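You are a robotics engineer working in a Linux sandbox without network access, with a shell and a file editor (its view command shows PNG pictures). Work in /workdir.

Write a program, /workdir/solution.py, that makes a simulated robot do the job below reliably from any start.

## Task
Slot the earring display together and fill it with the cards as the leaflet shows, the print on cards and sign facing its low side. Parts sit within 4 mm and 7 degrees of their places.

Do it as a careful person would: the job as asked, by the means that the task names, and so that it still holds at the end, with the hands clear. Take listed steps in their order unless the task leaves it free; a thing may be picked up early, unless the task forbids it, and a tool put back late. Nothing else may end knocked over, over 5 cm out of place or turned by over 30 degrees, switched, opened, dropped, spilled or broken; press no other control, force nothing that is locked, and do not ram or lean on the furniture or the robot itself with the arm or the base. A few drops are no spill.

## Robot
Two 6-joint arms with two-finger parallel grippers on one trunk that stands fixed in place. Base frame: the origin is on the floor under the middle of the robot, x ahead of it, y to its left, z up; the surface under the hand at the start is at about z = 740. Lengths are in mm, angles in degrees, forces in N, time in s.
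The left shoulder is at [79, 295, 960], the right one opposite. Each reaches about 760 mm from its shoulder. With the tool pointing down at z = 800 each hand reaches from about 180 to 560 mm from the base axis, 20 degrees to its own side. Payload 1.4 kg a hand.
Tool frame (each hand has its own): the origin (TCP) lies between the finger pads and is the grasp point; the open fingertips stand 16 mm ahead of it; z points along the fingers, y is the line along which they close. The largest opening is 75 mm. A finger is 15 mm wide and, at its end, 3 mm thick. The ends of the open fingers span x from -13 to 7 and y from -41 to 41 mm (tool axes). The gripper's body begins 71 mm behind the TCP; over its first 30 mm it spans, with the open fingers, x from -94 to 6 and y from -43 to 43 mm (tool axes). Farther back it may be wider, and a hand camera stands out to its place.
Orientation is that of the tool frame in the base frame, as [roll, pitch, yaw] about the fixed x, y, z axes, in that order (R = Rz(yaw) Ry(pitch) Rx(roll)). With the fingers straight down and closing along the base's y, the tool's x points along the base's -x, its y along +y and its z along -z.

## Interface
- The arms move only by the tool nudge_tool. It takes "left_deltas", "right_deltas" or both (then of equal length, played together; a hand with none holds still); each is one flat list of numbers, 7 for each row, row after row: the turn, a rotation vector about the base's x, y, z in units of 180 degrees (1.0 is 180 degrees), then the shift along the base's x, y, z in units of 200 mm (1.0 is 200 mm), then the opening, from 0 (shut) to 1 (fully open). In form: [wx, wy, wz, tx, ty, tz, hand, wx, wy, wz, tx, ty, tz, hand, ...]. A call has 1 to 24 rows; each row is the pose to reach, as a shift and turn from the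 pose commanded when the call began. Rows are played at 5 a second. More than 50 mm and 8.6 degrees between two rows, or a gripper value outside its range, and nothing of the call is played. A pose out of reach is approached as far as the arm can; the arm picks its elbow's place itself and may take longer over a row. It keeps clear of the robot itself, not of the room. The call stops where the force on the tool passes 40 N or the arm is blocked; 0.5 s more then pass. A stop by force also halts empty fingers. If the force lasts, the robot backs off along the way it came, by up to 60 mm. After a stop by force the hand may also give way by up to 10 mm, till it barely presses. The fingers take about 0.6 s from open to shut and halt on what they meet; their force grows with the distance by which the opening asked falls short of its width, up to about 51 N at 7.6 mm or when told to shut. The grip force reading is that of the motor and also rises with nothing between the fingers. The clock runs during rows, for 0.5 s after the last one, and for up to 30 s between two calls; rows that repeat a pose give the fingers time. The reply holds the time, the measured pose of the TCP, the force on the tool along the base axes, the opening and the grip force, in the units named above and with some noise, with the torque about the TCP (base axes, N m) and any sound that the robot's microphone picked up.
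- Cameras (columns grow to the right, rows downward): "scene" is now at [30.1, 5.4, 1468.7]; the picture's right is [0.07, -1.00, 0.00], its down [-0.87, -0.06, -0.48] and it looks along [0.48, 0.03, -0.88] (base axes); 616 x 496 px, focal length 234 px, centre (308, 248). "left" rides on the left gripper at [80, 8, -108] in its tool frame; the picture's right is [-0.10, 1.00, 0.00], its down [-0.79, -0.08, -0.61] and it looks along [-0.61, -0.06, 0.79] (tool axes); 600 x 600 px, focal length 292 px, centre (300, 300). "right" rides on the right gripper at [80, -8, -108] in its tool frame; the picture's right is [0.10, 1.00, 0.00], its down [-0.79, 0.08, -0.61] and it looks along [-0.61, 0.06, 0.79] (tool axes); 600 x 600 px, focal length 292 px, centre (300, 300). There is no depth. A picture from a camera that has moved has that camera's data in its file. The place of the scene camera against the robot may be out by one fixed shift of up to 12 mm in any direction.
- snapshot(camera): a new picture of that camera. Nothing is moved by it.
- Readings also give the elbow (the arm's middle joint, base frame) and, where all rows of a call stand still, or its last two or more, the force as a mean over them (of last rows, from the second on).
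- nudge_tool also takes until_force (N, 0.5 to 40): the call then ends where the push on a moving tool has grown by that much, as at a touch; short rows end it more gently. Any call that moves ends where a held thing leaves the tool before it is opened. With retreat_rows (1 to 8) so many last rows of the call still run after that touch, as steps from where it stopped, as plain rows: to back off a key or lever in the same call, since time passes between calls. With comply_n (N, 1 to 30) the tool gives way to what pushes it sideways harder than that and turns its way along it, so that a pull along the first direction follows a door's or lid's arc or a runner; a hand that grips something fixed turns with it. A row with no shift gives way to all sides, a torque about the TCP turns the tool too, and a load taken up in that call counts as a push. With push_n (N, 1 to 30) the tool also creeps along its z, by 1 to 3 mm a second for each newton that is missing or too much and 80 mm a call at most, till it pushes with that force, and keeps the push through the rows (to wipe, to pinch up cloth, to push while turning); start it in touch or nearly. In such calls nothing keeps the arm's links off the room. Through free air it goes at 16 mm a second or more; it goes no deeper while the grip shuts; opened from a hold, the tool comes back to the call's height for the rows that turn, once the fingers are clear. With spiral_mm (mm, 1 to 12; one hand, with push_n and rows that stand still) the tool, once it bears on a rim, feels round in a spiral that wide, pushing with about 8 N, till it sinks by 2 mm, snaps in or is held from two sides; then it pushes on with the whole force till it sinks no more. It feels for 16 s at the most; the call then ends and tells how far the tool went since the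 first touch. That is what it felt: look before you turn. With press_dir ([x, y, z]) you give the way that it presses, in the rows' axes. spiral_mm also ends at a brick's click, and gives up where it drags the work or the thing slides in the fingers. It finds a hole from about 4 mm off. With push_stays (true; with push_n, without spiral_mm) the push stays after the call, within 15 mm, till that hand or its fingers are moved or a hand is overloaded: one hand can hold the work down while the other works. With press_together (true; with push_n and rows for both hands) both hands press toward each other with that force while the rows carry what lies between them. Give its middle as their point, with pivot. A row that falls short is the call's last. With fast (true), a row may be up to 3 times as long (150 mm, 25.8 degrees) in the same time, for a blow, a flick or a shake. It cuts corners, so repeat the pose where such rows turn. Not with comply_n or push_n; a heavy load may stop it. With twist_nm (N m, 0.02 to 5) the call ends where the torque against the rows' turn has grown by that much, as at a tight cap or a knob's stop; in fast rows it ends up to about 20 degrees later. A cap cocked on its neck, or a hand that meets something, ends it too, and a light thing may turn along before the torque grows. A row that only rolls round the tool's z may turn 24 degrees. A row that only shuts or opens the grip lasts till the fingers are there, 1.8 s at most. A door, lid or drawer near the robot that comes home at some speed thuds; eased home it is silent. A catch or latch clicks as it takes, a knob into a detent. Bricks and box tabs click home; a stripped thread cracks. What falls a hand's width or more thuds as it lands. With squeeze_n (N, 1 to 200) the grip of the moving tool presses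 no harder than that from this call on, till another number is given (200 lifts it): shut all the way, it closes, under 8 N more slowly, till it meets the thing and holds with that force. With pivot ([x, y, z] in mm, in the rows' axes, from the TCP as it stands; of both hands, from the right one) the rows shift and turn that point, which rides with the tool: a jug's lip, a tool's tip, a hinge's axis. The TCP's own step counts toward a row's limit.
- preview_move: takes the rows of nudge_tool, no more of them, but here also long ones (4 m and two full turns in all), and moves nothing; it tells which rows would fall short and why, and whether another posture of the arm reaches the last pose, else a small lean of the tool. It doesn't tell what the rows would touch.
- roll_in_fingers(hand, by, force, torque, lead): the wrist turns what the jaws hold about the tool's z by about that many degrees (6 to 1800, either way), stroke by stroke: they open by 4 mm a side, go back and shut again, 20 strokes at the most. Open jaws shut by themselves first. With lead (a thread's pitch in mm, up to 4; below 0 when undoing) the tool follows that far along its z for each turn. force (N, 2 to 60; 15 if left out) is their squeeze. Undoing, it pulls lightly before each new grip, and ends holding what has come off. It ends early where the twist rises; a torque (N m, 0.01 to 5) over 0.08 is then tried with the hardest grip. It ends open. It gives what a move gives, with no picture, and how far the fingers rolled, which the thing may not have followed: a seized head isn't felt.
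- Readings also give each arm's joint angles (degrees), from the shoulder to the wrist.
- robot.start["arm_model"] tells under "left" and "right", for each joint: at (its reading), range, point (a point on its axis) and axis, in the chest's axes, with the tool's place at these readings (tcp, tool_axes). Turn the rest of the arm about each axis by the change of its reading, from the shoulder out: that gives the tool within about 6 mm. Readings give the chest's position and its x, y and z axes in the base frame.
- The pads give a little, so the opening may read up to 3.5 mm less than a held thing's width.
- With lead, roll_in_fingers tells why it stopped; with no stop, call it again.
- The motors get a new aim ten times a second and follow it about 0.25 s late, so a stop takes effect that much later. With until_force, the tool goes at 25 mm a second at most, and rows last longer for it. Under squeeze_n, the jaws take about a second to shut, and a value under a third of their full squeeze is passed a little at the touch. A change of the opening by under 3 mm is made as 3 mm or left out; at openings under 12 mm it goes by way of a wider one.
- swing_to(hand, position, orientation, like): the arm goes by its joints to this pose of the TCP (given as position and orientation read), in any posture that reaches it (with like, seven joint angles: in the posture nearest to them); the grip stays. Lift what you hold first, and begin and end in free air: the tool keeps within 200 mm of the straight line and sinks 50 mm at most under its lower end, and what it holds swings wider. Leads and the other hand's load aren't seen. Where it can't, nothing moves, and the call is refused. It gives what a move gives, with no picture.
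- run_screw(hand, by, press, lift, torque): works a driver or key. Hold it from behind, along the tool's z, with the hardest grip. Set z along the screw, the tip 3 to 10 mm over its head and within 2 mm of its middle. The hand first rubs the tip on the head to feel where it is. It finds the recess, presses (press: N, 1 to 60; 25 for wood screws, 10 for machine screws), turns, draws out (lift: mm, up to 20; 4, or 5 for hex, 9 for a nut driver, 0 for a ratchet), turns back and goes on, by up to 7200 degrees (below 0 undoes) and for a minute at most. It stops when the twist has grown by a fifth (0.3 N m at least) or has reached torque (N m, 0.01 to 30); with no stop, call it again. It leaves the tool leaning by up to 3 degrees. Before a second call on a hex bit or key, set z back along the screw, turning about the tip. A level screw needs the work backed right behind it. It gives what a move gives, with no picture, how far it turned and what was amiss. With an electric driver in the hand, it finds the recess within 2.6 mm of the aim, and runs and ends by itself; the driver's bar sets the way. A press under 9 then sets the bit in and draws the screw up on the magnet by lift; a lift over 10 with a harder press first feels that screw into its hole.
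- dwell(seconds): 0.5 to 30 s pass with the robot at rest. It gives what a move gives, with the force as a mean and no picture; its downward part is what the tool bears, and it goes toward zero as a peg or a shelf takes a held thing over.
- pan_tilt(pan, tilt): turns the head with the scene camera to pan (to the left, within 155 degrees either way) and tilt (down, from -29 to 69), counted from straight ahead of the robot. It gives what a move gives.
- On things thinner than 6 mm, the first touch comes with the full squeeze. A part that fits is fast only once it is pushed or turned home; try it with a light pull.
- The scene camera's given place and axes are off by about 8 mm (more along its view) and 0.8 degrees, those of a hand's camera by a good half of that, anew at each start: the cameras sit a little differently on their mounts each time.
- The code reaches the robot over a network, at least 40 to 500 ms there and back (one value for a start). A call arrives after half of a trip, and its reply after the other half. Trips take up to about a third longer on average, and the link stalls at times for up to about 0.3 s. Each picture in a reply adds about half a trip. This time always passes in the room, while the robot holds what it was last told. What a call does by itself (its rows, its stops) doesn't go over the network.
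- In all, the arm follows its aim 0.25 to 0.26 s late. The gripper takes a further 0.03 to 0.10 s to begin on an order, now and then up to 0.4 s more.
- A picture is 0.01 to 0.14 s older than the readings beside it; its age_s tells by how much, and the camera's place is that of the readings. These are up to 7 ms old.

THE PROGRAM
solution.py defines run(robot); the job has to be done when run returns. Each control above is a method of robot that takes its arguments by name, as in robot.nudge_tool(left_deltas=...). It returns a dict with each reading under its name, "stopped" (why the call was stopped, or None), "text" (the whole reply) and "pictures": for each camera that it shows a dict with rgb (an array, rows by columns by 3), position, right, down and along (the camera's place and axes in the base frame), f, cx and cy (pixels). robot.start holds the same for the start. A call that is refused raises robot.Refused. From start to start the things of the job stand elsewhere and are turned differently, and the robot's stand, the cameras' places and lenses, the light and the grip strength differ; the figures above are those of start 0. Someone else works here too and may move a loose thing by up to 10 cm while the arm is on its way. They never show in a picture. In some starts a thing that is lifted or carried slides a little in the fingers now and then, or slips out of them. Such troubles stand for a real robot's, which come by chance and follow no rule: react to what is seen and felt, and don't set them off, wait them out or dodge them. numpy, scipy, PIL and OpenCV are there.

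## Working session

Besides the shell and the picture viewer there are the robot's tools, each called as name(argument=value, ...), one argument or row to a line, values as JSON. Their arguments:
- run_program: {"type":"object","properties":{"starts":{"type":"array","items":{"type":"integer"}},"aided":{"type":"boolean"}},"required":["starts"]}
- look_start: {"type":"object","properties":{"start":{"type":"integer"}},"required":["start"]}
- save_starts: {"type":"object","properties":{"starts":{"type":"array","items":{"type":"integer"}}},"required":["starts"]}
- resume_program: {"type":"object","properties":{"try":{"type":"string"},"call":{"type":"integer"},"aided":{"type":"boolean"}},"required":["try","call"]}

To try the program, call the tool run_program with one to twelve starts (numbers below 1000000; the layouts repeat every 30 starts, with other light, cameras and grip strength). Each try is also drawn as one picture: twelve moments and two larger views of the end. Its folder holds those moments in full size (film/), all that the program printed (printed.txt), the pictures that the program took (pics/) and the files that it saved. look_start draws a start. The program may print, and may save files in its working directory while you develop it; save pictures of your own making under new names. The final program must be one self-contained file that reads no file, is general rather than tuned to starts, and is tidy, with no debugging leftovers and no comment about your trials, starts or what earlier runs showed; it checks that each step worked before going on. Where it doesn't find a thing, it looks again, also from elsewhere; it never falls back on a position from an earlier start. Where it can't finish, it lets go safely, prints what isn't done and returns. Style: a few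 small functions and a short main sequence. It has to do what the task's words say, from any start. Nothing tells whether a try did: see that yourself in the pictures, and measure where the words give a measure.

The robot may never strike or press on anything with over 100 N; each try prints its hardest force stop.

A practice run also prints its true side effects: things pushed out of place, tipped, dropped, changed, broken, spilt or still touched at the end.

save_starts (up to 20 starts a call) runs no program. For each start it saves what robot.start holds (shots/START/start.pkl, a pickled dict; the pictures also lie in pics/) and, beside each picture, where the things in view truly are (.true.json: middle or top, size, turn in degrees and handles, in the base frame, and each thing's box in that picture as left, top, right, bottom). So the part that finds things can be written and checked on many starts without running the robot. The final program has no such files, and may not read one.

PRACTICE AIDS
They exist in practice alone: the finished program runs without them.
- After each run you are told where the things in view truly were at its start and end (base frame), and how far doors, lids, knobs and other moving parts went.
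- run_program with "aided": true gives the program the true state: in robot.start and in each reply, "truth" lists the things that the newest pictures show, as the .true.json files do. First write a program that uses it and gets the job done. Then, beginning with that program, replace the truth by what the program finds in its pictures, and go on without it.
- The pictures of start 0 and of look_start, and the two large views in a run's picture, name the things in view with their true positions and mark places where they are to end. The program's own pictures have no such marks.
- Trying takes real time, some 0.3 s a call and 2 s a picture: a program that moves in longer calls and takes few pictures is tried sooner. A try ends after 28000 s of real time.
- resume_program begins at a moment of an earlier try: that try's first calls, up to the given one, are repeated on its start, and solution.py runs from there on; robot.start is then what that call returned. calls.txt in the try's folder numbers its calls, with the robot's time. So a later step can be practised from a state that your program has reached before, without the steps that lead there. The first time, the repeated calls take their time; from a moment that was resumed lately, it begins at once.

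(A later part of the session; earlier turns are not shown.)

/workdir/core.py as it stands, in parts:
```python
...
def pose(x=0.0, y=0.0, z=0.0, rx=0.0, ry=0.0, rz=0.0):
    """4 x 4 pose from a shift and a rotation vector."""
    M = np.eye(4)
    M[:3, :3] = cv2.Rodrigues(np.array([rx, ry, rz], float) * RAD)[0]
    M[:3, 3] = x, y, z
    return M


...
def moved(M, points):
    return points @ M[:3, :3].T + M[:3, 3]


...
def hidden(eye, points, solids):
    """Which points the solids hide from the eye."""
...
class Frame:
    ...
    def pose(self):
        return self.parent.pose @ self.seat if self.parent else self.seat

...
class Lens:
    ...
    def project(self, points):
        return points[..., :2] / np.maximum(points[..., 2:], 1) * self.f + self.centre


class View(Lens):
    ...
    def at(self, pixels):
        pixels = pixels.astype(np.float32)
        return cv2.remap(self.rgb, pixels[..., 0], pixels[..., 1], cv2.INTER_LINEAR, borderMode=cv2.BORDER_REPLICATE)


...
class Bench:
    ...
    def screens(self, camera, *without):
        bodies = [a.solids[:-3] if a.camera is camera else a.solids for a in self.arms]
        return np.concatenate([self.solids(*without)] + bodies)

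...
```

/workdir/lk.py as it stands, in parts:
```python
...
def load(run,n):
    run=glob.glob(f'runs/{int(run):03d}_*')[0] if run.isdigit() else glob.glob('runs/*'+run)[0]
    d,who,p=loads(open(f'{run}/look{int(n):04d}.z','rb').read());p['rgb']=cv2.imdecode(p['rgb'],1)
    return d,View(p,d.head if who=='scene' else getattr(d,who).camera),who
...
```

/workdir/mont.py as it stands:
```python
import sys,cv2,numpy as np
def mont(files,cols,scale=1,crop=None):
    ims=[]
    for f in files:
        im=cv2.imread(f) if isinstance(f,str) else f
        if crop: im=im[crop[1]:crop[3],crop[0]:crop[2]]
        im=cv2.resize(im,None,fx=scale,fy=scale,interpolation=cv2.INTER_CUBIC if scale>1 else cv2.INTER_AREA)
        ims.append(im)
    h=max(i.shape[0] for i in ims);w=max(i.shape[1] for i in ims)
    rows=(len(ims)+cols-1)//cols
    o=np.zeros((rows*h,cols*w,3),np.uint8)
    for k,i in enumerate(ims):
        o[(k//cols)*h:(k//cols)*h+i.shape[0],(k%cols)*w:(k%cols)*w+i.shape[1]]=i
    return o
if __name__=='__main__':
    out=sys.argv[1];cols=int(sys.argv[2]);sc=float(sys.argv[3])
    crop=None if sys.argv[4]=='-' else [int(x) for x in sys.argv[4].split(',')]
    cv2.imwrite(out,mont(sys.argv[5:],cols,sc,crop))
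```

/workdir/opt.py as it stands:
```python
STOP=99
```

```bash
cd /workdir && cat src/p8*.py; cat dev.py; cat build.py; cat mk.sh
```

```text
# ---------------------------------------------------------------- the display

SIDE_Z = 7.5
NOTCHES = ((36, 85), (-8, 55), (-52, 25))
CARD_Z = 8.0
POST_NOTCH = (62, 162)
HARD = 4.0
# on the base: the two sides, the sign, and the cards in the corners
PLACES = ([pose(x, 0, SIDE_Z, rz=90) for x in (-100, 100)] + [pose(0, POST_NOTCH[0], SIDE_Z + POST_NOTCH[1])]
          + [pose(x, y, SIDE_Z + z + CARD_Z) for x in (-62, 62) for y, z in NOTCHES[::2]])
# shut fingers laid over the far top edge of a rail, leaning along its y, the way that they draw it
HOOKS = grips([(x, 16 - over, abs(x) / 15 + 12 / over) for x in (0, -25, 25) for over in (14, 9, 4)], (0, -20, 20),
              [pose(0, -9, 18, rx=-lean) @ pose(y=-4) for lean in (20, 33, 46, 55)])


def footprint(place, shape, border):
    """Points all over the ground that a thing covers, with a border."""
    x, y = shape.size[:2] / 2 + border
    return moved(place, np.mgrid[-x:x:21j, -y:y:9j, :1].reshape(3, -1).T)


def slide(stops):
    """Close poses on the table through these poses."""
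    path = []
    for a, b in zip(stops, stops[1:]):
        shift, turn = (b - a)[:3, 3], heading(inv(a) @ b)
        count = int((norm(shift) + 2 * abs(turn)) / 12) + 1
        path += [pose(*shift * k / count) @ a @ pose(rz=turn * k / count) for k in range(1, count + 1)]
    return path


class Display(Handling):
    """The steps of the leaflet."""

    def __init__(self, robot):
        super().__init__(robot)
        self.drawn = np.zeros(2)

    def holder_shift(self, site, obstacles):
        """The shift of the card holder, if any, after which all cards are easy to bring to a site."""
        def worst(shift):
            return min(max((reach(arm, shift @ level(card.pose) @ grip) - 3 * cost for arm, cost, grip in holds), default=0) for card in cards)
        cards = [card for card in self.cards if card.parent is self.holder]
        holds = [(arm, cost, grip) for arm in self.arms for cost, grip in HANDLES[CARD].grips
                 if min(max(reach(arm, site @ place @ grip) for place in row) for row in (PLACES[3::2], PLACES[4::2])) > 3]
        shifts = [pose(far * np.cos(turn * RAD), far * np.sin(turn * RAD)) for far in (22, 33, 55, 75) for turn in range(90, 241, 15)]
        shifts = [shift for shift in shifts if gap(moved(shift, self.holder.solids), obstacles) > 8
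                  and self.free[cell_of(footprint(shift @ self.holder.pose, CARD_HOLDER, 15))].all()]
        return max([np.eye(4)] + shifts, key=lambda s: min(worst(s), 7) - np.sqrt(norm(s[:3, 3])) / 2 + s[1, 3] / 50)

    def sites(self):
        """Places for the base on the free table, each with how well the hardest part can be set in there."""
        shift = self.holder_shift(pose(350, -20, TABLE_Z, rz=-90), self.stand.solids)
        holders = np.concatenate([self.stand.solids, self.holder.solids, moved(shift, self.holder.solids)])
        frame, hand = np.concatenate([moved(place, SIDE.solids) for place in PLACES[:2]]), np.concatenate([jaws(14), PALM])
        takings = [self.takings(part) for part in self.sides + [self.sign]]
        arm = min(self.arms, key=lambda a: norm((a.shoulder - self.holder.pose)[:2, 3]))
        plans = [plan for plan in self.takings(self.cards[4], shift) if plan.arm is arm]
        takings += [[plan for plan in plans if gap(moved(place @ plan.grip, hand), frame) > 5] for place in PLACES[3:]]

        def handiness(site):
            merits = []
            for place, plans in zip(PLACES, takings):
                merits.append(-99)
                for plan in plans:
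                    if plan.spare / 2 - plan.cost > merits[-1]:
                        merits[-1] = max(merits[-1], aimed(plan, site @ place).merit)
            post = min(norm(moved(site, np.array([-100, 62, 0])) - (shift @ card.pose)[:3, 3]) for card in self.cards)
            return 1.2 * min(merits[:5] + [(post - 85) / 8]) + np.clip(min(merits[5:]), 0, 3)
        sites, tried = [], self.random.uniform((260, -170, -120), (460, 90, -60), (4000, 3))
        for count in (200, 320):
            for x, y, yaw in tried:
                site = pose(x, y, self.table.pose[2, 3], rz=yaw)
                if len(sites) < count and self.free[cell_of(footprint(site, BASE, 2))].all():
                    room = gap(moved(site, BASE.solids), holders)
                    if room > 10:
                        sites.append((handiness(site) + room / 30, site))
            sites.sort(key=lambda s: -s[0])
            tried = [unpose(site)[[0, 1, 5]] + self.random.normal(0, (8, 8, 3)) for _, site in sites[:10] * 40]
        return sites

    def path_to(self, site):
        """A way for the base to slide to a site past the holders, or None."""
        here, holders = level(self.base.pose), np.concatenate([self.stand.solids, self.holder.solids])
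        need = min(13, gap(self.base.solids, holders), gap(moved(site, BASE.solids), holders)) - 1
        for size in np.linspace(0, 1, 60):
            end = site if abs(heading(inv(here) @ site)) < 90 + 20 * size * self.random.normal() else site @ pose(rz=180)
            direct = slide([here, end])
            middle = pose(*self.random.normal(0, 70 * size, 2)) @ direct[len(direct) // 2] @ pose(rz=self.random.normal(0, 40 * size))
            path = slide([here, middle, end])
            if all(gap(moved(place, BASE.solids), holders) > need and self.free[cell_of(footprint(place, BASE, -5))].all() for place in path):
                return path
        return None

    def in_the_way(self, path):
        swept = np.concatenate([moved(place, BASE.solids) for place in path])
        near = [rail for rail in self.rails if gap(rail.solids, swept) < min(18, gap(rail.solids, self.base.solids) - 1)]
        return [rail for rail in self.rails if rail.parent in self.arms] or near, swept

    def choose_path(self):
        """The way of the base to a site where the hands reach all seats."""
        best = -50, None
        for merit, site in self.sites()[::3]:
            for part, place in zip(self.sides + [self.sign], PLACES):
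                plan = self.plan(part, [site @ place]) if merit > best[0] else None
                merit = min(merit, plan.merit - 6) if plan else -99
            path = self.path_to(site) if merit > best[0] else None
            if path:
                best = max(best, (merit - len(path) / 30 - 0.2 * len(self.in_the_way(path)[0]), path), key=lambda b: b[0])
        if best[1] is None:
            raise Trouble("there is no place within reach to build the display")
        return best[1]

    def ease(self, rail, place):
        """How easy a rail would be to take from a place."""
        best = -9
        for plan in sorted(self.takings(rail, place @ inv(level(rail.pose))), key=lambda plan: plan.cost - plan.spare / 2):
            merit = plan.spare / 2 - plan.cost
            if merit + 8 > best and (room := self.bare_way(plan.arm, rail, place, place @ plan.grip)[1]) > 0:
                best = max(best, merit + min(room, 8))
        return best

    def raking(self, rail):
        """The best way of drawing a rail over the table to where it is easier to take, or None."""
        others, now, options = self.solids(rail), self.ease(rail, level(rail.pose)), []
        for here in (level(rail.pose), level(rail.pose) @ pose(rz=180)) if now < 7 else ():
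            path = list(itertools.takewhile(lambda place: gap(moved(place @ pose(y=12), RAIL.solids), others) > 6, slide([here, here @ pose(y=100)])))
            gains = [self.ease(rail, place) - now - k / 4 for k, place in enumerate(path)]
            for arm in (arm for arm in self.arms if not arm.held and max(gains, default=0) > 3):
                clear = self.clearance(arm, [rail], alone=True)
                for cost, hook in HOOKS:
                    spare = reach(arm, here @ hook)
                    steps = list(itertools.takewhile(lambda place: min(spare, reach(arm, place @ hook)) > 1
                                                     and clear(arm.joints(place @ hook), jaws(0)) > 2, path))
                    if max(gains[:len(steps)], default=0) > 3:
                        last = np.argmax(gains[:len(steps)])
                        options.append(Plan(arm, hook, cost, spare, [here] + path[:last + 1], gains[last] + spare / 4 - cost))
        for plan in sorted(options, key=lambda plan: -plan.merit):
            if all(self.hook_way(plan.arm, rail, place @ plan.grip)[1] > 2 for place in (plan.goal[0], plan.goal[-1])):
                return plan
        return None

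    def hook_way(self, arm, rail, tool):
        return self.way_out(arm, self.clearance(arm, [rail], alone=True), tool, jaws(0), 6)

    def rake(self, rail, plan):
        arm, before = plan.arm, level(rail.pose)
        way = self.hook_way(arm, rail, plan.goal[0] @ plan.grip)[0]
        arm.grip(0)
        self.travel(arm, way[-1], way)
        if self.confirm(arm, rail):
            path = [level(rail.pose) @ inv(before) @ place for place in plan.goal]
            way = self.hook_way(arm, rail, path[0] @ plan.grip)[0] or way
            arm.follow(way[::-1], pace=12)
            arm.follow([arm.joints(raised(place, -2) @ plan.grip) for place in path], pace=7)
            rail.put(self.table, self.lying(path[-1]), ROUGH)
            arm.follow(self.hook_way(arm, rail, path[-1] @ plan.grip)[0] or [arm.joints(raised(arm.pose, 30))], pace=16)
            self.confirm(arm, rail)

    def bring_near(self, rail):
        """Rake a rail nearer to the hands if it is awkward to take where it lies."""
        for _ in range(3):
            if rail.parent is not self.table or not (plan := self.raking(rail)):
                return
            self.rake(rail, plan)

    def put_aside(self, rail, swept):
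        """Lay a rail where it is easy to take and out of the way of the base."""
        self.bring_near(rail)
        others, places = np.concatenate([self.solids(rail), swept]), []
        for x, y, yaw in self.random.uniform((230, -560, -180), (600, 560, 180), (8000, 3)):
            place = pose(x, y, self.table.pose[2, 3], rz=yaw - 10 * np.sin(4 * yaw * RAD))
            room = gap(moved(place, RAIL.solids), others, 45) if self.free[cell_of(footprint(place, RAIL, 14))].all() else 0
            if room > 26:
                spare = max(reach(arm, place @ grip) for arm in self.arms for _, grip in HANDLES[RAIL].grips[:2])
                places.append((room / 10 + spare - norm((place - rail.pose)[:3, 3]) / 150, place))
        places = [place for _, place in sorted(places, key=lambda p: -p[0])]
        for first in range(0, len(places), 4):
            if self.plan(rail, places[first:first + 4]):
                arm, goal = self.take(rail, lambda: places[first:first + 4])
                way = self.carry(arm, rail, goal)
                self.look(self.view(arm))
                arm.follow(way, pace=16)
                arm.hover(raised(goal, 5), inv(rail.seat), (4, 4, 2.5, 1.5, 0.8, 3))
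                arm.pull(raised(arm.pose, goal[2, 3] - rail.pose[2, 3] - 2))
                self.release(arm, rail, self.table)
                return self.confirm(arm, rail)
        raise Trouble("there is no room to put a rail aside")

    def hauling(self, path):
        """The hold on an end wall of the base that takes it farthest along a path."""
        best = -99, None
        for plan in self.takings(self.base):
            arm, clear, steps = plan.arm, self.clearance(plan.arm, [self.base], alone=True), 0
            for place in path:
                q = arm.joints(place @ plan.grip)
                if arm.leeway(q) < 4 or clear(q, jaws(22)) < 7:
                    break
                steps += 1
            merit = steps + plan.spare / 4 - plan.cost
            if steps and merit > best[0] and self.bare_way(arm, self.base, None, self.base.pose @ plan.grip)[1] > 2:
                best = merit, plan._replace(goal=path[:steps])
        if best[1] is None:
            raise Trouble("the base is out of reach")
        return best[1]

    def haul(self, plan):
        """Slide the base by an end wall."""
        base, arm = self.base, plan.arm
        self.travel(arm, arm.true_q, [arm.joints(place @ plan.grip) for place in plan.goal])
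        if not self.close_on(base, plan):
            return False
        for place in plan.goal + plan.goal[-1:] * 4:
            if place is not plan.goal[-1] or norm(unpose(inv(place) @ base.pose)[[0, 1, 5]]) > 3:
                arm.pull(place @ inv(base.seat))
        self.release(arm, base, self.table)
        return self.confirm(arm, base)

    def set_base(self):
        """Slide the base to where both hands can work on it, its front towards the robot."""
        for rail in self.rails:
            self.bring_near(rail)
        path = self.choose_path()
        for _ in range(10):
            off = unpose(inv(path[-1]) @ self.base.pose)
            if norm(off[:2]) < 10 and abs(off[5]) < 3:
                if self.base.pose[0, 1] < 0:
                    self.base.put(self.table, self.base.seat @ pose(rz=180), LYING)
                return
            rails, swept = self.in_the_way(path)
            if rails:
                self.put_aside(rails[0], swept)
            else:
                self.haul(self.hauling(path))
                path = self.path_to(path[-1]) or self.choose_path()
        raise Trouble("the base does not slide to its place")

    def set_sides(self):
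        self.mend()
        for side, place in zip(self.sides, PLACES):
            if side not in self.seats:
                self.fit_in(side, Seat(SIDE, [self.base], place))

    def set_rails(self):
        """The top rail comes first, as it holds the sides at the right distance for the others."""
        self.mend()
        for number, (y, z) in enumerate(NOTCHES):
            seat, loose = Seat(RAIL, self.sides, pose(y, 0, z)), self.rails[number:]
            if loose[0] not in self.seats:
                handy = [rail for rail in loose if self.plan(rail, [seat.pose, seat.pose @ pose(rz=180)])]
                if not handy:
                    self.put_aside(loose[0], NOTHING)
                self.rails[number:] = sorted(loose, key=lambda rail: rail not in handy)
                self.fit_in(self.rails[number], seat)
        for _ in range(3):
            if abs(self.lean()) > 0.9:
                self.reseat(self.rails[0])
                self.mend()

    def slots(self, colour):
        """The free seats for cards of a colour."""
        seats = [Seat(CARD, [self.rails[CARD_COLOURS.index(colour)]], pose(x, 0, CARD_Z)) for x in (-62, 0, 62)]
        return [seat for seat in seats if all(norm(seat.offset(part)[:3]) > 15 for part in self.seats if part.shape is CARD)]

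    def draw_holder(self, shift):
        """Slide the card holder by one of its cards."""
        holder, before = self.holder, self.holder.pose
        cards = sorted(self.group(holder)[1:], key=lambda card: norm(card.local[:2, 3] - (0, -20)))
        card, plan = next(((c, plan) for c in cards if (plan := self.plan(c, [shift @ level(c.pose)]))), (None, None))
        if plan is None or not self.close_on(card, plan):
            raise Trouble("the card holder could not be taken hold of")
        slot, place = pose(*(inv(before) @ card.pose)[:2, 3], 6), shift @ holder.pose
        try:
            for step in slide([holder.pose, place]) + [place] * 3:
                if step is not place or norm((card.pose - place @ slot)[:2, 3]) > 4:
                    plan.arm.pull(step @ slot @ inv(card.seat))
        finally:
            holder.put(self.table, self.lying(card.pose @ inv(slot)), ROUGH)
            self.drawn += (holder.pose - before)[:2, 3]
            self.release(plan.arm, card, holder)
            card.put(holder, slot, SLOTTED[CARD])
        self.confirm(plan.arm, holder)

    def next_card(self, colour):
        """Share out the free slots among the cards, and give the farthest card with its slot.

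        Where a card cannot be brought to a free slot, one that is in already moves on to make room for it.
        """
        def merit(card, seat):
            plan = self.plan(card, [seat.pose])
            return plan.merit if plan else -99
        seats = self.slots(colour)
        cards = [arm.held for arm in self.arms if arm.held] or [c for c in self.cards if c.colour == colour and c not in self.seats]
        merits = np.array([[merit(card, seat) for seat in seats] for card in cards])
        pairs = sorted(zip(*linear_sum_assignment(np.exp(-merits / 4))), key=lambda pair: merits[pair])
        card, seat, worst = cards[pairs[0][0]], seats[pairs[0][1]], merits[pairs[0]]
        for other in self.seats:
            if (worst < HARD and other.colour == colour and card.parent not in self.arms and merit(other, seat) > HARD
                    and any(aimed(plan, other.pose).merit + 5 > max(worst, 0) for plan in self.takings(card))):
                return other, seat
        k, j = max(np.argwhere(merits > HARD) if worst < HARD < merits.max() else pairs,
                   key=lambda pair: cards[pair[0]].local[1, 3] + merits[tuple(pair)] / 10)
        return cards[k], seats[j]

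    def set_cards(self, colour):
        """Draw the holder near if need be, and slide it back before its last card is taken."""
        self.mend()
        while self.slots(colour):
            waiting = len(self.group(self.holder)) - 1
            if waiting > 1 and not any(arm.held for arm in self.arms):
                shift = self.holder_shift(self.base.pose, self.solids(*self.group(self.holder)))
                if shift[:2, 3].any():
                    self.draw_holder(shift)
            elif waiting == 1 and norm(self.drawn) > 38 and not any(arm.held for arm in self.arms):
                self.draw_holder(pose(*unit(self.drawn) * 22 - self.drawn))
            self.fit_in(*self.next_card(colour))

    def set_sign(self):
        self.mend()
        if self.sign not in self.seats:
            self.fit_in(self.sign, Seat(SIGN, self.sides, pose(POST_NOTCH[0], 0, POST_NOTCH[1])))

    def check(self):
        """Look the whole display over from both hands, and take them away."""
        for arm in self.arms:
            for rail in self.rails[::2]:
                self.behold(arm, rail, self.seats[rail], elsewhere=True)
            self.mend()
            self.park()

    def persist(self, step, *arguments):
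        """Do a step; after a mishap, put things in order and go on with it."""
        for attempts_left in range(5, -1, -1):
            try:
                if attempts_left < 5:
                    self.recover()
                return step(*arguments)
            except Trouble:
                if not attempts_left:
                    raise


def leaflet(display):
    """The steps in their order: what each is called, and how it is done."""
    return ([("finding the parts", display.survey), ("the base", display.set_base), ("the sides", display.set_sides),
             ("the rails", display.set_rails)]
            + [(f"the {colour} cards", display.set_cards, colour) for colour in CARD_COLOURS]
            + [("the sign", display.set_sign), ("the last check", display.check)])


def run(robot):
    display = Display(robot)
    steps = leaflet(display)
    try:
        while steps:
            display.persist(*steps[0][1:])
            del steps[0]
    except (Trouble, robot.Refused) as trouble:
        print(f"Stopped, as {trouble}. Not done: {', '.join(step[0] for step in steps)}.")


# ================= DEV ONLY
import pickle, zlib, io, time, traceback, os, sys
np.set_printoptions(precision=2, suppress=True, linewidth=200)
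SH = dict(BASE=BASE, SIDE=SIDE, RAIL=RAIL, CARD=CARD, SIGN=SIGN, CARD_HOLDER=CARD_HOLDER, SIDE_HOLDER=SIDE_HOLDER)
LOGF = None
def log(*a):
    global LOGF
    if LOGF is None: LOGF = open('log.txt', 'w')
    print(*a, file=LOGF, flush=True)
class Rob:
    def __init__(s, r): s.r = r; s.start = r.start; s.Refused = r.Refused; s.n = 0; s.t = 0; s.last = None; s.pic = None
    def __getattr__(s, k):
        def f(**kw):
            r = getattr(s.r, k)(**kw); s.n += 1; s.t = r.get('t', s.t); s.last = r
            if k == 'snapshot': s.pic = r['pictures'][kw['camera']]
            if r.get('stopped'): log('   STOPPED', s.n, r['stopped'], r['text'][:300])
            elif k == 'nudge_tool':
                odd = [l for l in r['text'].split('\n') if l.strip() and not l.startswith(('left_', 'right_', 't:', 'chest', 'head pan', 'left joints', 'right joints'))]
                key = ''.join(c for c in str(odd) if not c.isdigit())
                if key != getattr(Rob, 'key', '[]'): log('   TEXT', s.n, odd)
                Rob.key = key
            return r
        return f
def dumps(o):
    b = io.BytesIO(); p = pickle.Pickler(b)
    def pid(x):
        if isinstance(x, Rob) or type(x).__name__ == 'Fake': return 'robot'
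        if isinstance(x, type) and x.__name__ in globals() and x is globals()[x.__name__] and x.__module__ == Bench.__module__: return 'G' + x.__name__
        if isinstance(x, Shape): return next((k for k, v in SH.items() if v is x), None)
    p.persistent_id = pid; p.dump(o); return zlib.compress(b.getvalue(), 1)
def loads(b, robot=None):
    u = pickle.Unpickler(io.BytesIO(zlib.decompress(b)))
    u.persistent_load = lambda k: robot if k == 'robot' else SH[k] if k in SH else globals()[k[1:]]
    return u.load()
def fmt(v): return '[' + ' '.join(f'{x:.1f}' for x in v) + ']'
def trace(cls, name, say):
    f = getattr(cls, name)
    def g(s, *a, **k):
        t0 = time.process_time(); r = f(s, *a, **k)
        m = say(s, r, *a, **k)
        if m: log(f' {s.robot.n} t{s.robot.t:.0f} {name} {m}' + (f' cpu{time.process_time()-t0:.0f}' if time.process_time() - t0 > 3 else ''))
        return r
    setattr(cls, name, g)
_view = Bench.view
def view(s, arm=None):
    v = _view(s, arm); v.n, v.pic = s.robot.n, s.robot.pic; return v
Bench.view = view
_look = Bench.look
SAVE = True
def look(s, view):
    if SAVE:
        fr, h = s.free, s.heights; s.free = s.heights = None
        who = next((a.name for a in s.arms if a.camera is view.camera), 'scene')
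        open(f'look{view.n:04d}.z', 'wb').write(dumps((s, who, {k: (cv2.imencode('.jpg', v, [1, 97])[1] if k == 'rgb' else v) for k, v in view.pic.items()})))
        s.free, s.heights = fr, h
    return _look(s, view)
Bench.look = look
def short(t): return {'holder of the sides': 'stand', 'card holder': 'holder'}.get(t.name, t.name.split()[0][:4]) + ('*' if isinstance(t.parent, Arm) else '')
trace(Bench, 'look', lambda s, r, v: next((a.name for a in s.arms if a.camera is v.camera), 'scene') + ' ' + ' '.join(f'{short(t)}{q*100:.0f}' for t, q in r.items() if q is not None and (t.shape is not CARD or t.parent is not s.holder)))
trace(Survey, 'locate', lambda s, r, v, t: f'{t.name} {r} {fmt(unpose(t.pose)[[0,1,5]])}')
def tilt(g): return f'{fmt(g[:3,3])} tilt{np.degrees(np.arctan2(g[0,2],-g[2,2])):.0f} flip{int(g[1,1]<0)}'
trace(Handling, 'plan', lambda s, r, p, *g: sys._getframe(2).f_code.co_name in ('take', 'reseat', 'draw_holder') and f'{p.name} ' + (f'{r.arm.name} {tilt(r.grip)} lean{np.degrees(np.arcsin(r.grip[2,1])):.0f}' if r else 'None'))
trace(Handling, 'close_on', lambda s, r, p, pl: f'{p.name} {r} w{pl.arm.opening:.1f}' + (f' off{fmt(unpose(pl.grip@p.seat))}' if r else ''))
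_off = Seat.offset
def soff(s, part):
    r = _off(s, part); a = part.parent; who = sys._getframe(1).f_code.co_name
    if who == 'never': log(f'   {who} {part.name} off{fmt(r)}' + (f' F{fmt(a.force)}' if isinstance(a, Arm) else ''))
    return r
Seat.offset = soff
def endstr(seat, part): o = seat.ends(part)[1]; return f'{fmt(o[0])} {fmt(o[1])} r{_off(seat, part)[3]:.1f}'
_ph = Handling.press_home
def ph(s, arm, part, seat, point):
    s.curseat = seat; log('   DOWN', part.name, endstr(seat, part)); _ph(s, arm, part, seat, point); s.curseat = None
Handling.press_home = ph
_bear = Handling.bear
def bear(s, arm, part, pushes, **k):
    who = sys._getframe(1).f_code.co_name; _bear(s, arm, part, pushes, **k); seat = s.seats[part] if who == 'square' else s.curseat
    R = seat.pose[:3, :3]
    log('  ', 'squared' if who == 'square' else 'pressed' if k else 'eased', ' '.join(fmt(f @ R) for p, f in pushes), '->', endstr(seat, part), f'lean{s.lean():.1f}' if part.shape is RAIL else '')
Handling.bear = bear
trace(Display, 'raking', lambda s, r, rail: f'ease{s.ease(rail, level(rail.pose)):.1f} ' + f'{fmt(unpose(rail.pose)[[0,1,5]])} ' + (f'{r.arm.name} {tilt(r.grip)} lean{np.degrees(np.arcsin(r.grip[2,1])):.0f} n{len(r.goal)} merit{r.merit:.1f} cost{r.cost:.1f}' if r else 'None'))
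trace(Handling, 'centre', lambda s, r, arm, seat: endstr(seat, s.sign))
trace(Display, 'rake', lambda s, r, rail, p: f'-> {fmt(unpose(rail.pose)[[0,1,5]])} wanted {fmt(unpose(p.goal[-1])[[0,1,5]])}')
_al = Arm.alight
def al(s, tool):
    b = s.bias.copy(); _al(s, tool); g = s.joints(tool)
    print(s.robot.n, s.name, *np.r_[g, g - s.joints(raised(tool, 6)), s.true_q - g, b, (s.pose - tool)[:3, 3]].round(3), file=open('al.txt', 'a'))
    s.errs = getattr(s, 'errs', 0) + 1
Arm.alight = al
def hov(s, r, goal, grip, *tol):
    n, s.errs = s.errs, 0
    return f'{s.name} n{n} {fmt(unpose(inv(goal)@s.pose@inv(grip)))}'
trace(Arm, 'hover', hov)
trace(Arm, 'pull', lambda s, r, tool, **k: sys._getframe(2).f_code.co_name in ('haul', 'draw_holder') and f'{s.name} {fmt(unpose(inv(tool)@s.pose))} F{fmt(s.force)}')
trace(Bench, 'go', lambda s, r, arm, way: way and f'{arm.name} n{len(way)} q{way[-1].round().astype(int).tolist()}' + (f' err{fmt(arm.true_q-way[-1])} bias{fmt(arm.bias)}' if abs(arm.true_q-way[-1]).max() > 1.2 or abs(arm.bias).max() > 1 else ''))
trace(Display, 'choose_path', lambda s, r: f'{fmt(unpose(r[-1])[[0,1,5]])} n{len(r)} rails{len(s.in_the_way(r)[0])}')
trace(Display, 'hauling', lambda s, r, p: f'{r.arm.name} {fmt(r.grip[:3,3])} {len(r.goal)}/{len(p)}')
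def state(d): return (f'LEAN{d.lean():.1f} ' if len(d.seats) > 1 else '') + ' '.join(f'{short(p)} h{s.height(p):.1f} x{s.offset(p)[0]:.1f} r{s.offset(p)[3]:.1f};' for p, s in d.seats.items() if p.shape is not CARD or p is list(d.seats)[-1] or not s.holds(p))
_mend = Handling.mend
def mend(s):
    if sys._getframe(1).f_code.co_name in ('fit_in', 'check'): log('  STATE', state(s))
    _mend(s)
Handling.mend = mend
_rs = Handling.reseat
def reseat(s, p):
    log('  RESEAT', p.name, fmt(s.seats[p].offset(p))); _rs(s, p); log('  STATE', state(s))
Handling.reseat = reseat
_rec = Handling.recover
def recover(s):
    log('  RECOVER', s.robot.n, getattr(s, 'why', None)); open(f'ckr{s.robot.n}.z', 'wb').write(dumps((s, 0, s.robot.n))); _rec(s)
Handling.recover = recover
_ti = Trouble.__init__
def ti(s, m): _ti(s, m); log('  TROUBLE', m[:150])
Trouble.__init__ = ti
RESUME = None; STOP = 99; EXTRA = None
def run(robot):
    rob = Rob(robot); t0 = time.time(); k = 0
    if RESUME:
        d, k, rob.n = loads(open(RESUME, 'rb').read(), rob)
    else: d = Display(rob)
    steps = leaflet(d)
    try:
        while k < min(len(steps), STOP):
            log('STEP', k, steps[k][0], 'call', rob.n, 't', rob.t, 'real', int(time.time() - t0), 'cpu', int(time.process_time()))
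            d.persist(*steps[k][1:]); k += 1
            open(f'ck{k:02d}.z', 'wb').write(dumps((d, k, rob.n)))
        if EXTRA: EXTRA(d)
        print('done', k, 't', int(rob.t), 'real', int(time.time() - t0))
    except Exception as e:
        log(traceback.format_exc()); print('FAILED in', k, steps[min(k, len(steps) - 1)][0], repr(e)[:200])
        open('ckfail.z', 'wb').write(dumps((d, k, rob.n)))
import glob,sys
core=''.join(open(f).read() for f in sorted(glob.glob('/workdir/src/p*.py')))
open('/workdir/core.py','w').write(core)
if len(sys.argv)>1:
    open('/workdir/solution.py','w').write(core if sys.argv[1]=='final' else core+''.join(open('/workdir/'+f).read() for f in sys.argv[1:]))
#!/bin/bash
# mk.sh "STOP=1" ...
cd /workdir; printf '%s\n' "$@" > opt.py; python3 build.py dev.py opt.py; cat core.py dev.py > devcore.py; python3 -c "import solution"
```

```bash
cd /workdir && cat lk.py; cat tr.py; cat fake.py; cat sm.py; cat fin.py; ls runs | tail -20; ls runs/027_start53 | grep -v look | head -30; tail -30 runs/027_start53/log.txt
```

```text
# lk.py RUN n n n [-c crop thing] : replay looks and overlay
from devcore import *
import devcore,glob
from mont import mont
devcore.SAVE=False
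def load(run,n):
    run=glob.glob(f'runs/{int(run):03d}_*')[0] if run.isdigit() else glob.glob('runs/*'+run)[0]
    d,who,p=loads(open(f'{run}/look{int(n):04d}.z','rb').read());p['rgb']=cv2.imdecode(p['rgb'],1)
    return d,View(p,d.head if who=='scene' else getattr(d,who).camera),who
def overlay(d,view,sc=1.5,crop=None,dots=True):
    im=np.ascontiguousarray(np.clip(view.rgb,0,255).astype(np.uint8)[:,:,::-1]);o0=np.zeros(2)
    if crop is not None:
        c=view.project(moved(inv(view.camera.pose),crop[0]));h=crop[1];o0=np.clip(c-h,0,np.array(im.shape[1::-1])-2*h).astype(int);im=im[o0[1]:o0[1]+2*h,o0[0]:o0[0]+2*h]
    im=cv2.resize(im,None,fx=sc,fy=sc,interpolation=cv2.INTER_CUBIC)
    for t in d.things*dots:
        o=Outline(view,t.shape,t.belief.between(view.camera,t)[0],moved(inv(t.pose),d.screens(view.camera)))
        for u in (o.pixels+.5-o0)*sc:
            if 0<=u[1]<im.shape[0] and 0<=u[0]<im.shape[1]: im[int(u[1]),int(u[0])]=(255,0,255) if t.colour in('white','green') else (255,255,0)
    return im
if __name__=='__main__':
    A=[a for a in sys.argv[2:] if a[0]!='-'];F={a[1]:a[2:] for a in sys.argv[2:] if a[0]=='-'};ims=[]
    for n in A:
        d,v,who=load(sys.argv[1],n)
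        if 'b' not in F: r=devcore._look(d,v);print(n,who,' '.join(f'{short(t)}{q*100:.0f}' for t,q in r.items() if q is not None))
        crop=None;sc=float(F.get('s',1))
        if 'c' in F:
            t=next((a.held for a in d.arms if a.held),d.base) if 't' not in F else eval('d.'+F['t']);crop=(moved(t.pose,np.array(eval(F.get('p','0,0,10')))),int(F['c']));sc=300*sc/crop[1]
        ims.append(overlay(d,v,sc,crop,'n' not in F))
    cv2.imwrite('v/a.png',mont(ims,int(F.get('w',2))))
import json,glob,sys
def truth(s):
    T={}
    for f in sorted(glob.glob(f'shots/{s}/pics/*.true.json')):
        for t in json.load(open(f))['things']:
            T[(t['name'],tuple(t['centre']))]=t
    return list(T.values())
if __name__=='__main__':
  for s in list(range(32))+[60]:
    T=truth(s)
    print(s,' | '.join(f"{t['name'].split()[-1] if 'sign' not in t['name'] else t['name']} {int(t['centre'][0])},{int(t['centre'][1])} y{int(t['yaw'])}" for t in T if 'earring' not in t['name']), sum('earring' in t['name'] for t in T))
  print({(t['name'],tuple(t['size']),t['centre'][2],t['tilt']) for s in range(30) for t in truth(s)})
from devcore import *
import devcore
from tr import truth
from multiprocessing import Pool
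class Fake:
    class Refused(Exception): pass
    def __init__(s,S): s.start=S;s.p={n:pose_read(S,n) for n in('left','right')};s.n=0;s.t=0
    def pan_tilt(s,**k): pass
    def nudge_tool(s,**k):
        n='left' if 'left_deltas' in k else 'right';R=np.reshape(k[n+'_deltas'],(-1,7));s.n+=1;s.t+=len(R)/5+.8
        D=np.diff(np.r_[np.zeros((1,7)),R],axis=0);assert norm(D[:,3:6],axis=1).max()<.25
        r=R[-1];M=s.p[n].copy();M[:3,:3]=pose(0,0,0,*r[:3]*180)[:3,:3]@M[:3,:3];M[:3,3]+=r[3:6]*200;s.p[n]=M
        from scipy.spatial.transform import Rotation as Ro
        return {n+'_position':M[:3,3],n+'_orientation':Ro.from_matrix(M[:3,:3]).as_euler('xyz',True),n+'_gripper_width':r[6]*75,n+'_force':[0,0,0],'stopped':None}
Arm.FRICTION=Arm.FRICTION*0
class D(Display):
    def view(s,arm=None): s.robot.n+=1;return None
    def look(s,v): return {t:.8 for t in s.things}
    def insert(s,arm,part,seat):
        log('J3',int(arm.joints(seat.pose@inv(part.seat))[2]),part.name);arm.follow([arm.joints(seat.pose@inv(part.seat))]);s.robot.t+=20
Arm.alight=lambda s,tool:(s.follow([s.joints(tool)]),setattr(s,'errs',1))
_grip=Arm.grip
def grip(s,o):
    _grip(s,o)
    if o==0 and 'part' in sys._getframe(1).f_locals: s.opening=s.asked=HANDLES[sys._getframe(1).f_locals['part'].shape].width
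Arm.grip=grip
def make(st):
    S=pickle.load(open(f'shots/{st}/start.pkl','rb'));T=truth(st);d=D(Fake(S));get=lambda k:[t for t in T if k in t['name']]
    P=lambda t,dy=0:pose(*t['centre'][:2],0,rz=t['yaw']+dy)
    cs=get('earring card');H=P(cs[0]);c=np.mean([t['centre'] for t in cs],0);H[:2,3]=c[:2];assert len(cs)==9
    rails=get('rail')+[dict(centre=[171,-57],yaw=-89)]
    for t,M in zip([d.base,d.stand,d.holder]+d.rails,[P(get('base')[0]),P(max(get('stepped'),key=lambda t:t['centre'][1]),90),H@pose(0,3.4)]+[P(r) for r in rails]):
        t.put(d.table,M,LYING);d.things+=d.group(t)
    for c in d.cards: c.colour=min(cs,key=lambda t:norm(c.pose[:2,3]-t['centre'][:2]))['name'].split()[0];c.name=c.colour+' card'
    p=S['pictures']['scene'];d.head.local=camera_read(p);ys=d.stand.pose[1,3]
    free,H=lay_of_land(View(p,d.head),np.concatenate([d.solids()[1:],d.left.solids,d.right.solids]))
    broad=grown(grown(free,-25),25)>0;front=np.median(CELLS[broad.argmax(0),0,0][broad.any(0)&(abs(CELLS[0,:,1])<450)]);front=min(front,min(t.solids[...,0].min() for t in d.things)-5);log('front',front)
    box=(CELLS[...,0]>=front)&(CELLS[...,0]<max(560,d.base.solids[...,0].max()+10))&(CELLS[...,1]>ys-130)&(CELLS[...,1]<d.holder.pose[1,3]+220)
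    free[CELLS[...,1]<ys-130]=False;d.free=free|box;d.heights=np.where(box,740,np.minimum(H,np.where(CELLS[...,0]<600,800,1040)));d.margin=FREE;d.park();return d
def minj(L):
    return sorted(int(l.split()[1]) for l in L.split('\n') if l.startswith('J3'))[:4]
def one(st):
    devcore.LOGF=open(f'v/fake{st}.txt','w');d=make(st);t0=time.process_time();fails=[]
    for name,f,*a in leaflet(d)[1:LAST]:
        log('STEP',name)
        try: f(*a)
        except Trouble as e:
            fails.append(f'{name}: {e}');open(f'v/fake{st}.z','wb').write(dumps(d.__dict__))
            if 'card' not in name or any(x.held for x in d.arms): break
    L=open(f'v/fake{st}.txt').read()
    return f"{st} site{fmt(unpose(d.base.pose)[[0,1,5]])} t{d.robot.t:.0f} cpu{time.process_time()-t0:.0f} hauls{L.count('hauling')} aside{L.count('close_on rail')-3} cards{L.count('card True')} drawn{fmt(d.drawn)} minJ3 {minj(L)} {fails}"
LAST=99
if __name__=='__main__':
    with Pool(2) as p:
        for r in p.imap(one,[int(a) for a in sys.argv[1:]] or range(30)): print(r,flush=True)
# sm.py RUN : summary of logs
import sys,glob,re
for run in sorted(glob.glob(f'runs/{int(sys.argv[1]):03d}_*')):
    if len(sys.argv)>2 and run.split('start')[1] not in sys.argv[2:]: continue
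    L=open(run+'/log.txt').read().split('\n');out=[];n=0;pr=0
    for l in L:
        w=l.split()
        if not w: continue
        if w[0]=='STEP': out.append('|')
        elif 'close_on' in l: out.append(w[3][:2]+('!' if 'False' in l else ''))
        elif w[0]=='insert' and 'sm' : pass
        elif w[0]=='pressed': out[-1]+='p'
        elif w[0]=='eased': out[-1]+='e'
        elif w[0]=='squared': out[-1]+='s'
        elif ' rake ' in l: out.append('RAKE')
        elif w[0]=='DOWN': out[-1]+='v'
        elif w[0]=='RESEAT': out.append('RESEAT('+' '.join(w[1:])+')')
        elif w[0]=='TROUBLE': out.append('TROUBLE('+' '.join(w[1:])[-60:]+')')
        elif 'locate' in l and len(out)>1: out.append('LOC('+w[3]+(' F' if 'False' in l else '')+')')
    print(run[5:],' '.join(out))
# fin.py RUN : believed final errors against the base (centre mm, angle deg)
from devcore import *
import devcore,glob
devcore.LOGF=open('/dev/null','w')
for f in sorted(glob.glob(f'runs/{int(sys.argv[1]):03d}_*/ck09.z')):
    d,k,n=loads(open(f,'rb').read());W={}
    for p,s in d.seats.items():
        M=inv(d.base.pose)@p.pose
        if p.shape is SIDE: I=s.place
        elif p.shape is SIGN: I=PLACES[2]
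        else:
            r=p if p.shape is RAIL else s.parent;y,z=NOTCHES[d.rails.index(r)];I=pose(0,y,SIDE_Z+z)
            if p.shape is CARD: I=I@s.place
        c=pose(z=p.shape.size[2]/2);o=unpose(inv(I@c)@M@c);k=p.name.split()[-1]
        W[k]=np.maximum(W.get(k,0),[norm(o[:3]),norm(o[3:])])
    print(f[5:16],' '.join(f'{k}{fmt(v)}' for k,v in W.items()),'rolls',fmt([d.seats[r].offset(r)[3] for r in d.rails]),'cards',fmt([d.seats[c].offset(c)[3] for c in d.seats if c.shape is CARD]))
026_start0
026_start13
026_start19
026_start22
026_start4
026_start7
027_start31
027_start32
027_start35
027_start36
027_start37
027_start39
027_start40
027_start41
027_start43
027_start46
027_start53
027_start54
028_start13
029_start13
al.txt
calls.txt
ck01.z
ck02.z
ck03.z
ck04.z
ck05.z
ck06.z
ckfail.z
ckr301.z
ckr318.z
ckr603.z
film
film.png
log.txt
pics
printed.txt
solution.py
 607 t1273 look scene base81 stand79 holder72 rail72 rail69 rail78 side79 side71 sign42 red48 yell55 yell60 red52 yell61 red58
 607 t1273 plan green card right [0.0 0.0 59.0] tilt-0 flip1 lean0
 611 t1288 go right n2 q[61, 40, 87, 54, 1, -8] err[-0.3 0.5 -0.2 0.6 0.4 -0.9] bias[0.0 0.3 -1.0 0.7 0.3 -0.1]
 612 t1288 look right base78 holder85 rail74 side61 rail77
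Traceback (most recent call last):
  File "solution.py", line 1941, in run
    d.persist(*steps[k][1:]); k += 1
    ~~~~~~~~~^^^^^^^^^^^^^^^
  File "solution.py", line 1792, in persist
    return step(*arguments)
  File "solution.py", line 1771, in set_cards
    self.fit_in(*self.next_card(colour))
    ~~~~~~~~~~~^^^^^^^^^^^^^^^^^^^^^^^^^
  File "solution.py", line 1386, in fit_in
    arm, goal = self.take(part, lambda: [seat.pose @ pose(rz=turn) for turn in turns])
                ~~~~~~~~~^^^^^^^^^^^^^^^^^^^^^^^^^^^^^^^^^^^^^^^^^^^^^^^^^^^^^^^^^^^^^
  File "solution.py", line 1271, in take
    if not arm.held and self.close_on(part, plan):
                        ~~~~~~~~~~~~~^^^^^^^^^^^^
  File "solution.py", line 1855, in g
    t0 = time.process_time(); r = f(s, *a, **k)
                                  ~^^^^^^^^^^^^
  File "solution.py", line 1242, in close_on
    if not self.confirm(arm, bearer):
           ~~~~~~~~~~~~^^^^^^^^^^^^^
  File "solution.py", line 1040, in confirm
    if (self.look(view)[thing] or 0) > 0.4:
        ~~~~~~~~~~~~~~~^^^^^^^
KeyError: <<run_path>.Thing object at 0x7f77837a6eb0>
```

```bash
cd /workdir && grep -n "STOPPED\|RECOVER\|TROUBLE" runs/027_start53/log.txt runs/027_start41/log.txt runs/027_start32/log.txt | cut -c1-220; grep -n "green card" runs/027_start53/log.txt | head; sed -n '/t12[0-9][0-9] /p' runs/027_start53/log.txt | tail -14 | cut -c1-200; cat shots/0/pics/000_left.true.json | head -c 1200
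```

```text
runs/027_start53/log.txt:221:   STOPPED 301 stopped in row 13 (right hand): the held thing left the tool; the commanded pose is now the measured one t: 682.4
runs/027_start53/log.txt:231:  TROUBLE the right arm was stopped: stopped in row 13 (right hand): the held thing left the tool; the commanded pose is now the measured one
runs/027_start53/log.txt:232:  RECOVER 301 None
runs/027_start53/log.txt:243:   STOPPED 318 stopped in row 5 (right hand): the held thing left the tool; the commanded pose is now the measured one t: 726.3
runs/027_start53/log.txt:253:  TROUBLE the right arm was stopped: stopped in row 5 (right hand): the held thing left the tool; the commanded pose is now the measured one
runs/027_start53/log.txt:254:  RECOVER 318 None
runs/027_start53/log.txt:453:   STOPPED 603 stopped in row 24 (left hand): the held thing left the tool; the commanded pose is now the measured one t: 1261.6
runs/027_start53/log.txt:463:  TROUBLE the left arm was stopped: stopped in row 24 (left hand): the held thing left the tool; the commanded pose is now the measured one
runs/027_start53/log.txt:464:  RECOVER 603 None
runs/027_start41/log.txt:145:   STOPPED 197 stopped in row 11 (right hand): the held thing left the tool; the commanded pose is now the measured one t: 449.8
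runs/027_start41/log.txt:155:  TROUBLE the right arm was stopped: stopped in row 11 (right hand): the held thing left the tool; the commanded pose is now the measured one
runs/027_start41/log.txt:156:  RECOVER 197 None
runs/027_start32/log.txt:51:   STOPPED 59 stopped in row 9 (left hand): the held thing left the tool; the commanded pose is now the measured one t: 187.2
runs/027_start32/log.txt:61:  TROUBLE the left arm was stopped: stopped in row 9 (left hand): the held thing left the tool; the commanded pose is now the measured one
runs/027_start32/log.txt:62:  RECOVER 59 None
runs/027_start32/log.txt:487:  TROUBLE the rail does not sit right
runs/027_start32/log.txt:488:  RECOVER 629 None
445:STEP 6 the green cards call 589 t 1222.8 real 1704 cpu 217
446: 589 t1223 plan green card left [0.0 0.0 59.0] tilt0 flip0 lean0
451: 599 t1244 close_on green card True w0.8 off[0.2 0.0 -0.5 0.0 -0.3 0.0]
467: 607 t1273 plan green card right [0.0 0.0 59.0] tilt-0 flip1 lean0
 589 t1223 look left base52 stand59 holder63 rail67 rail63 side56 side57 rail76 sign81 yell81 red80 yell78 red77 red81 yell67
 589 t1223 look right base74 holder74 rail64 rail76 rail65 side57 side56 red53 red62 yell52 red43 yell57 yell57
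 589 t1223 plan green card left [0.0 0.0 59.0] tilt0 flip0 lean0
 592 t1235 go left n2 q[-30, 43, 80, 58, 0, 65] err[-0.5 0.4 -0.3 -0.1 0.7 -0.5] bias[0.2 -1.0 0.4 -0.5 -0.1 -0.1]
 593 t1235 look left base86 holder81 side69
 595 t1238 look left base84 holder81
 597 t1242 hover left n2 [-1.0 -0.5 0.4 -0.2 0.5 0.0]
 599 t1244 close_on green card True w0.8 off[0.2 0.0 -0.5 0.0 -0.3 0.0]
 602 t1256 go right n2 q[-55, -8, 98, 72, 0, 0]
 605 t1272 go left n1 q[55, -8, 98, 72, 0, 0] err[0.5 -0.4 0.5 -0.3 -1.0 0.8] bias[0.2 -1.2 0.5 -0.5 -0.4 0.1]
 607 t1273 look scene base81 stand79 holder72 rail72 rail69 rail78 side79 side71 sign42 red48 yell55 yell60 red52 yell61 red58
 607 t1273 plan green card right [0.0 0.0 59.0] tilt-0 flip1 lean0
 611 t1288 go right n2 q[61, 40, 87, 54, 1, -8] err[-0.3 0.5 -0.2 0.6 0.4 -0.9] bias[0.0 0.3 -1.0 0.7 0.3 -0.1]
 612 t1288 look right base78 holder85 rail74 side61 rail77
{"time_s": 0.0, "things": [{"name": "display base", "centre": [545.0, -68.0, 751.0], "size": [232.0, 160.0, 22.0], "yaw": 180.0, "tilt": 0, "foot_top_z": [740.0, 762.0], "box": [23, 280, 170, 399]}, {"name": "stepped side", "centre": [492.0, -315.0, 834.0], "size": [6.0, 140.0, 176.0], "yaw": -119.0, "tilt": 0, "foot_top_z": [746.0, 922.0]}, {"name": "stepped side", "centre": [467.0, -361.0, 834.0], "size": [6.0, 140.0, 176.0], "yaw": -119.0, "tilt": 0, "foot_top_z": [746.0, 922.0]}, {"name": "slotted rail", "centre": [368.0, 364.0, 749.0], "size": [228.0, 18.0, 18.0], "yaw": 31.0, "tilt": 0, "foot_top_z": [740.0, 758.0], "box": [362, 108, 465, 286]}, {"name": "slotted rail", "centre": [291.0, -85.0, 749.0], "size": [228.0, 18.0, 18.0], "yaw": -82.0, "tilt": 0, "foot_top_z": [740.0, 758.0], "box": [0, 144, 106, 194]}, {"name": "slotted rail", "centre": [366.0, -6.0, 749.0], "size":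 [228.0, 18.0, 18.0], "yaw": -96.0, "tilt": 0, "foot_top_z": [740.0, 758.0], "box": [3, 230, 205, 251]}, {"name": "green earring card", "centre": [510.0, 166.0, 775.0], "size": [42.0, 6.0, 58.0], "yaw": -104.0, "tilt": 3, "foot_top_z": [746.0, 804.0], "box": [248, 323, 282, 350]}, {"name": "green earring 
```

```bash
cd /workdir && python3 lk.py 027_start53 595 607 593 612 -n -b -s1.2 && python3 - <<'E'
import sys
sys.argv=['x']
from lk import *
ims=[]
import glob
# find views with close cards front and back
best={1:[], -1:[]}
for f in sorted(glob.glob('runs/027_start36/look*.z'))[-130::2]:
    n=f[-6:-2];d,v,who=load('027_start36',n)
    for c in d.cards:
        if c not in d.things: continue
        S=inv(v.camera.pose)@c.pose@pose(z=29);e=inv(S)[:3,3]
        px=v.project(S[:3,3])
        if (abs(px-300)<230).all() and S[2,3]>50:
            vis=1-hidden(v.camera.pose[:3,3],moved(c.pose,np.mgrid[-18:19:9,:1,12:56:8].reshape(3,-1).T),d.screens(v.camera,c)).mean()
            best[int(np.sign(e[1]))].append((vis**3*abs(e[1])/norm(e)**3,n,d.cards.index(c),e.round(),c.colour))
for s in best:
    for b in sorted(best[s],key=lambda b:-b[0])[:3]:
        print(s,b);d,v,who=load('027_start36',b[1]);c=d.cards[b[2]]
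        # rectify
        g=np.mgrid[66:-8:-.125,-30:30:.125];P=np.dstack([g[1],0*g[0]+.7*s,g[0]]);ims.append(np.clip(v.at(v.project(moved(inv(v.camera.pose)@c.pose,P))),0,255).astype(np.uint8)[:,:,::-1])
cv2.imwrite('v/b.png',mont(ims,3))
E
```

```text
1 (np.float64(2.4778909278598236e-05), '0835', 6, array([-61.,  79., 108.]), 'green')
1 (np.float64(2.3227278143189114e-05), '0691', 0, array([-71.,  22.,  64.]), 'yellow')
1 (np.float64(1.8522260924522104e-05), '0795', 4, array([-48.,  71., 131.]), 'green')
-1 (np.float64(8.453760842672017e-05), '0734', 3, array([-17., -45.,  65.]), 'yellow')
-1 (np.float64(8.42095900889755e-05), '0738', 3, array([-18., -38.,  64.]), 'yellow')
-1 (np.float64(5.786536659265644e-05), '0695', 1, array([-71., -37.,  31.]), 'red')
```

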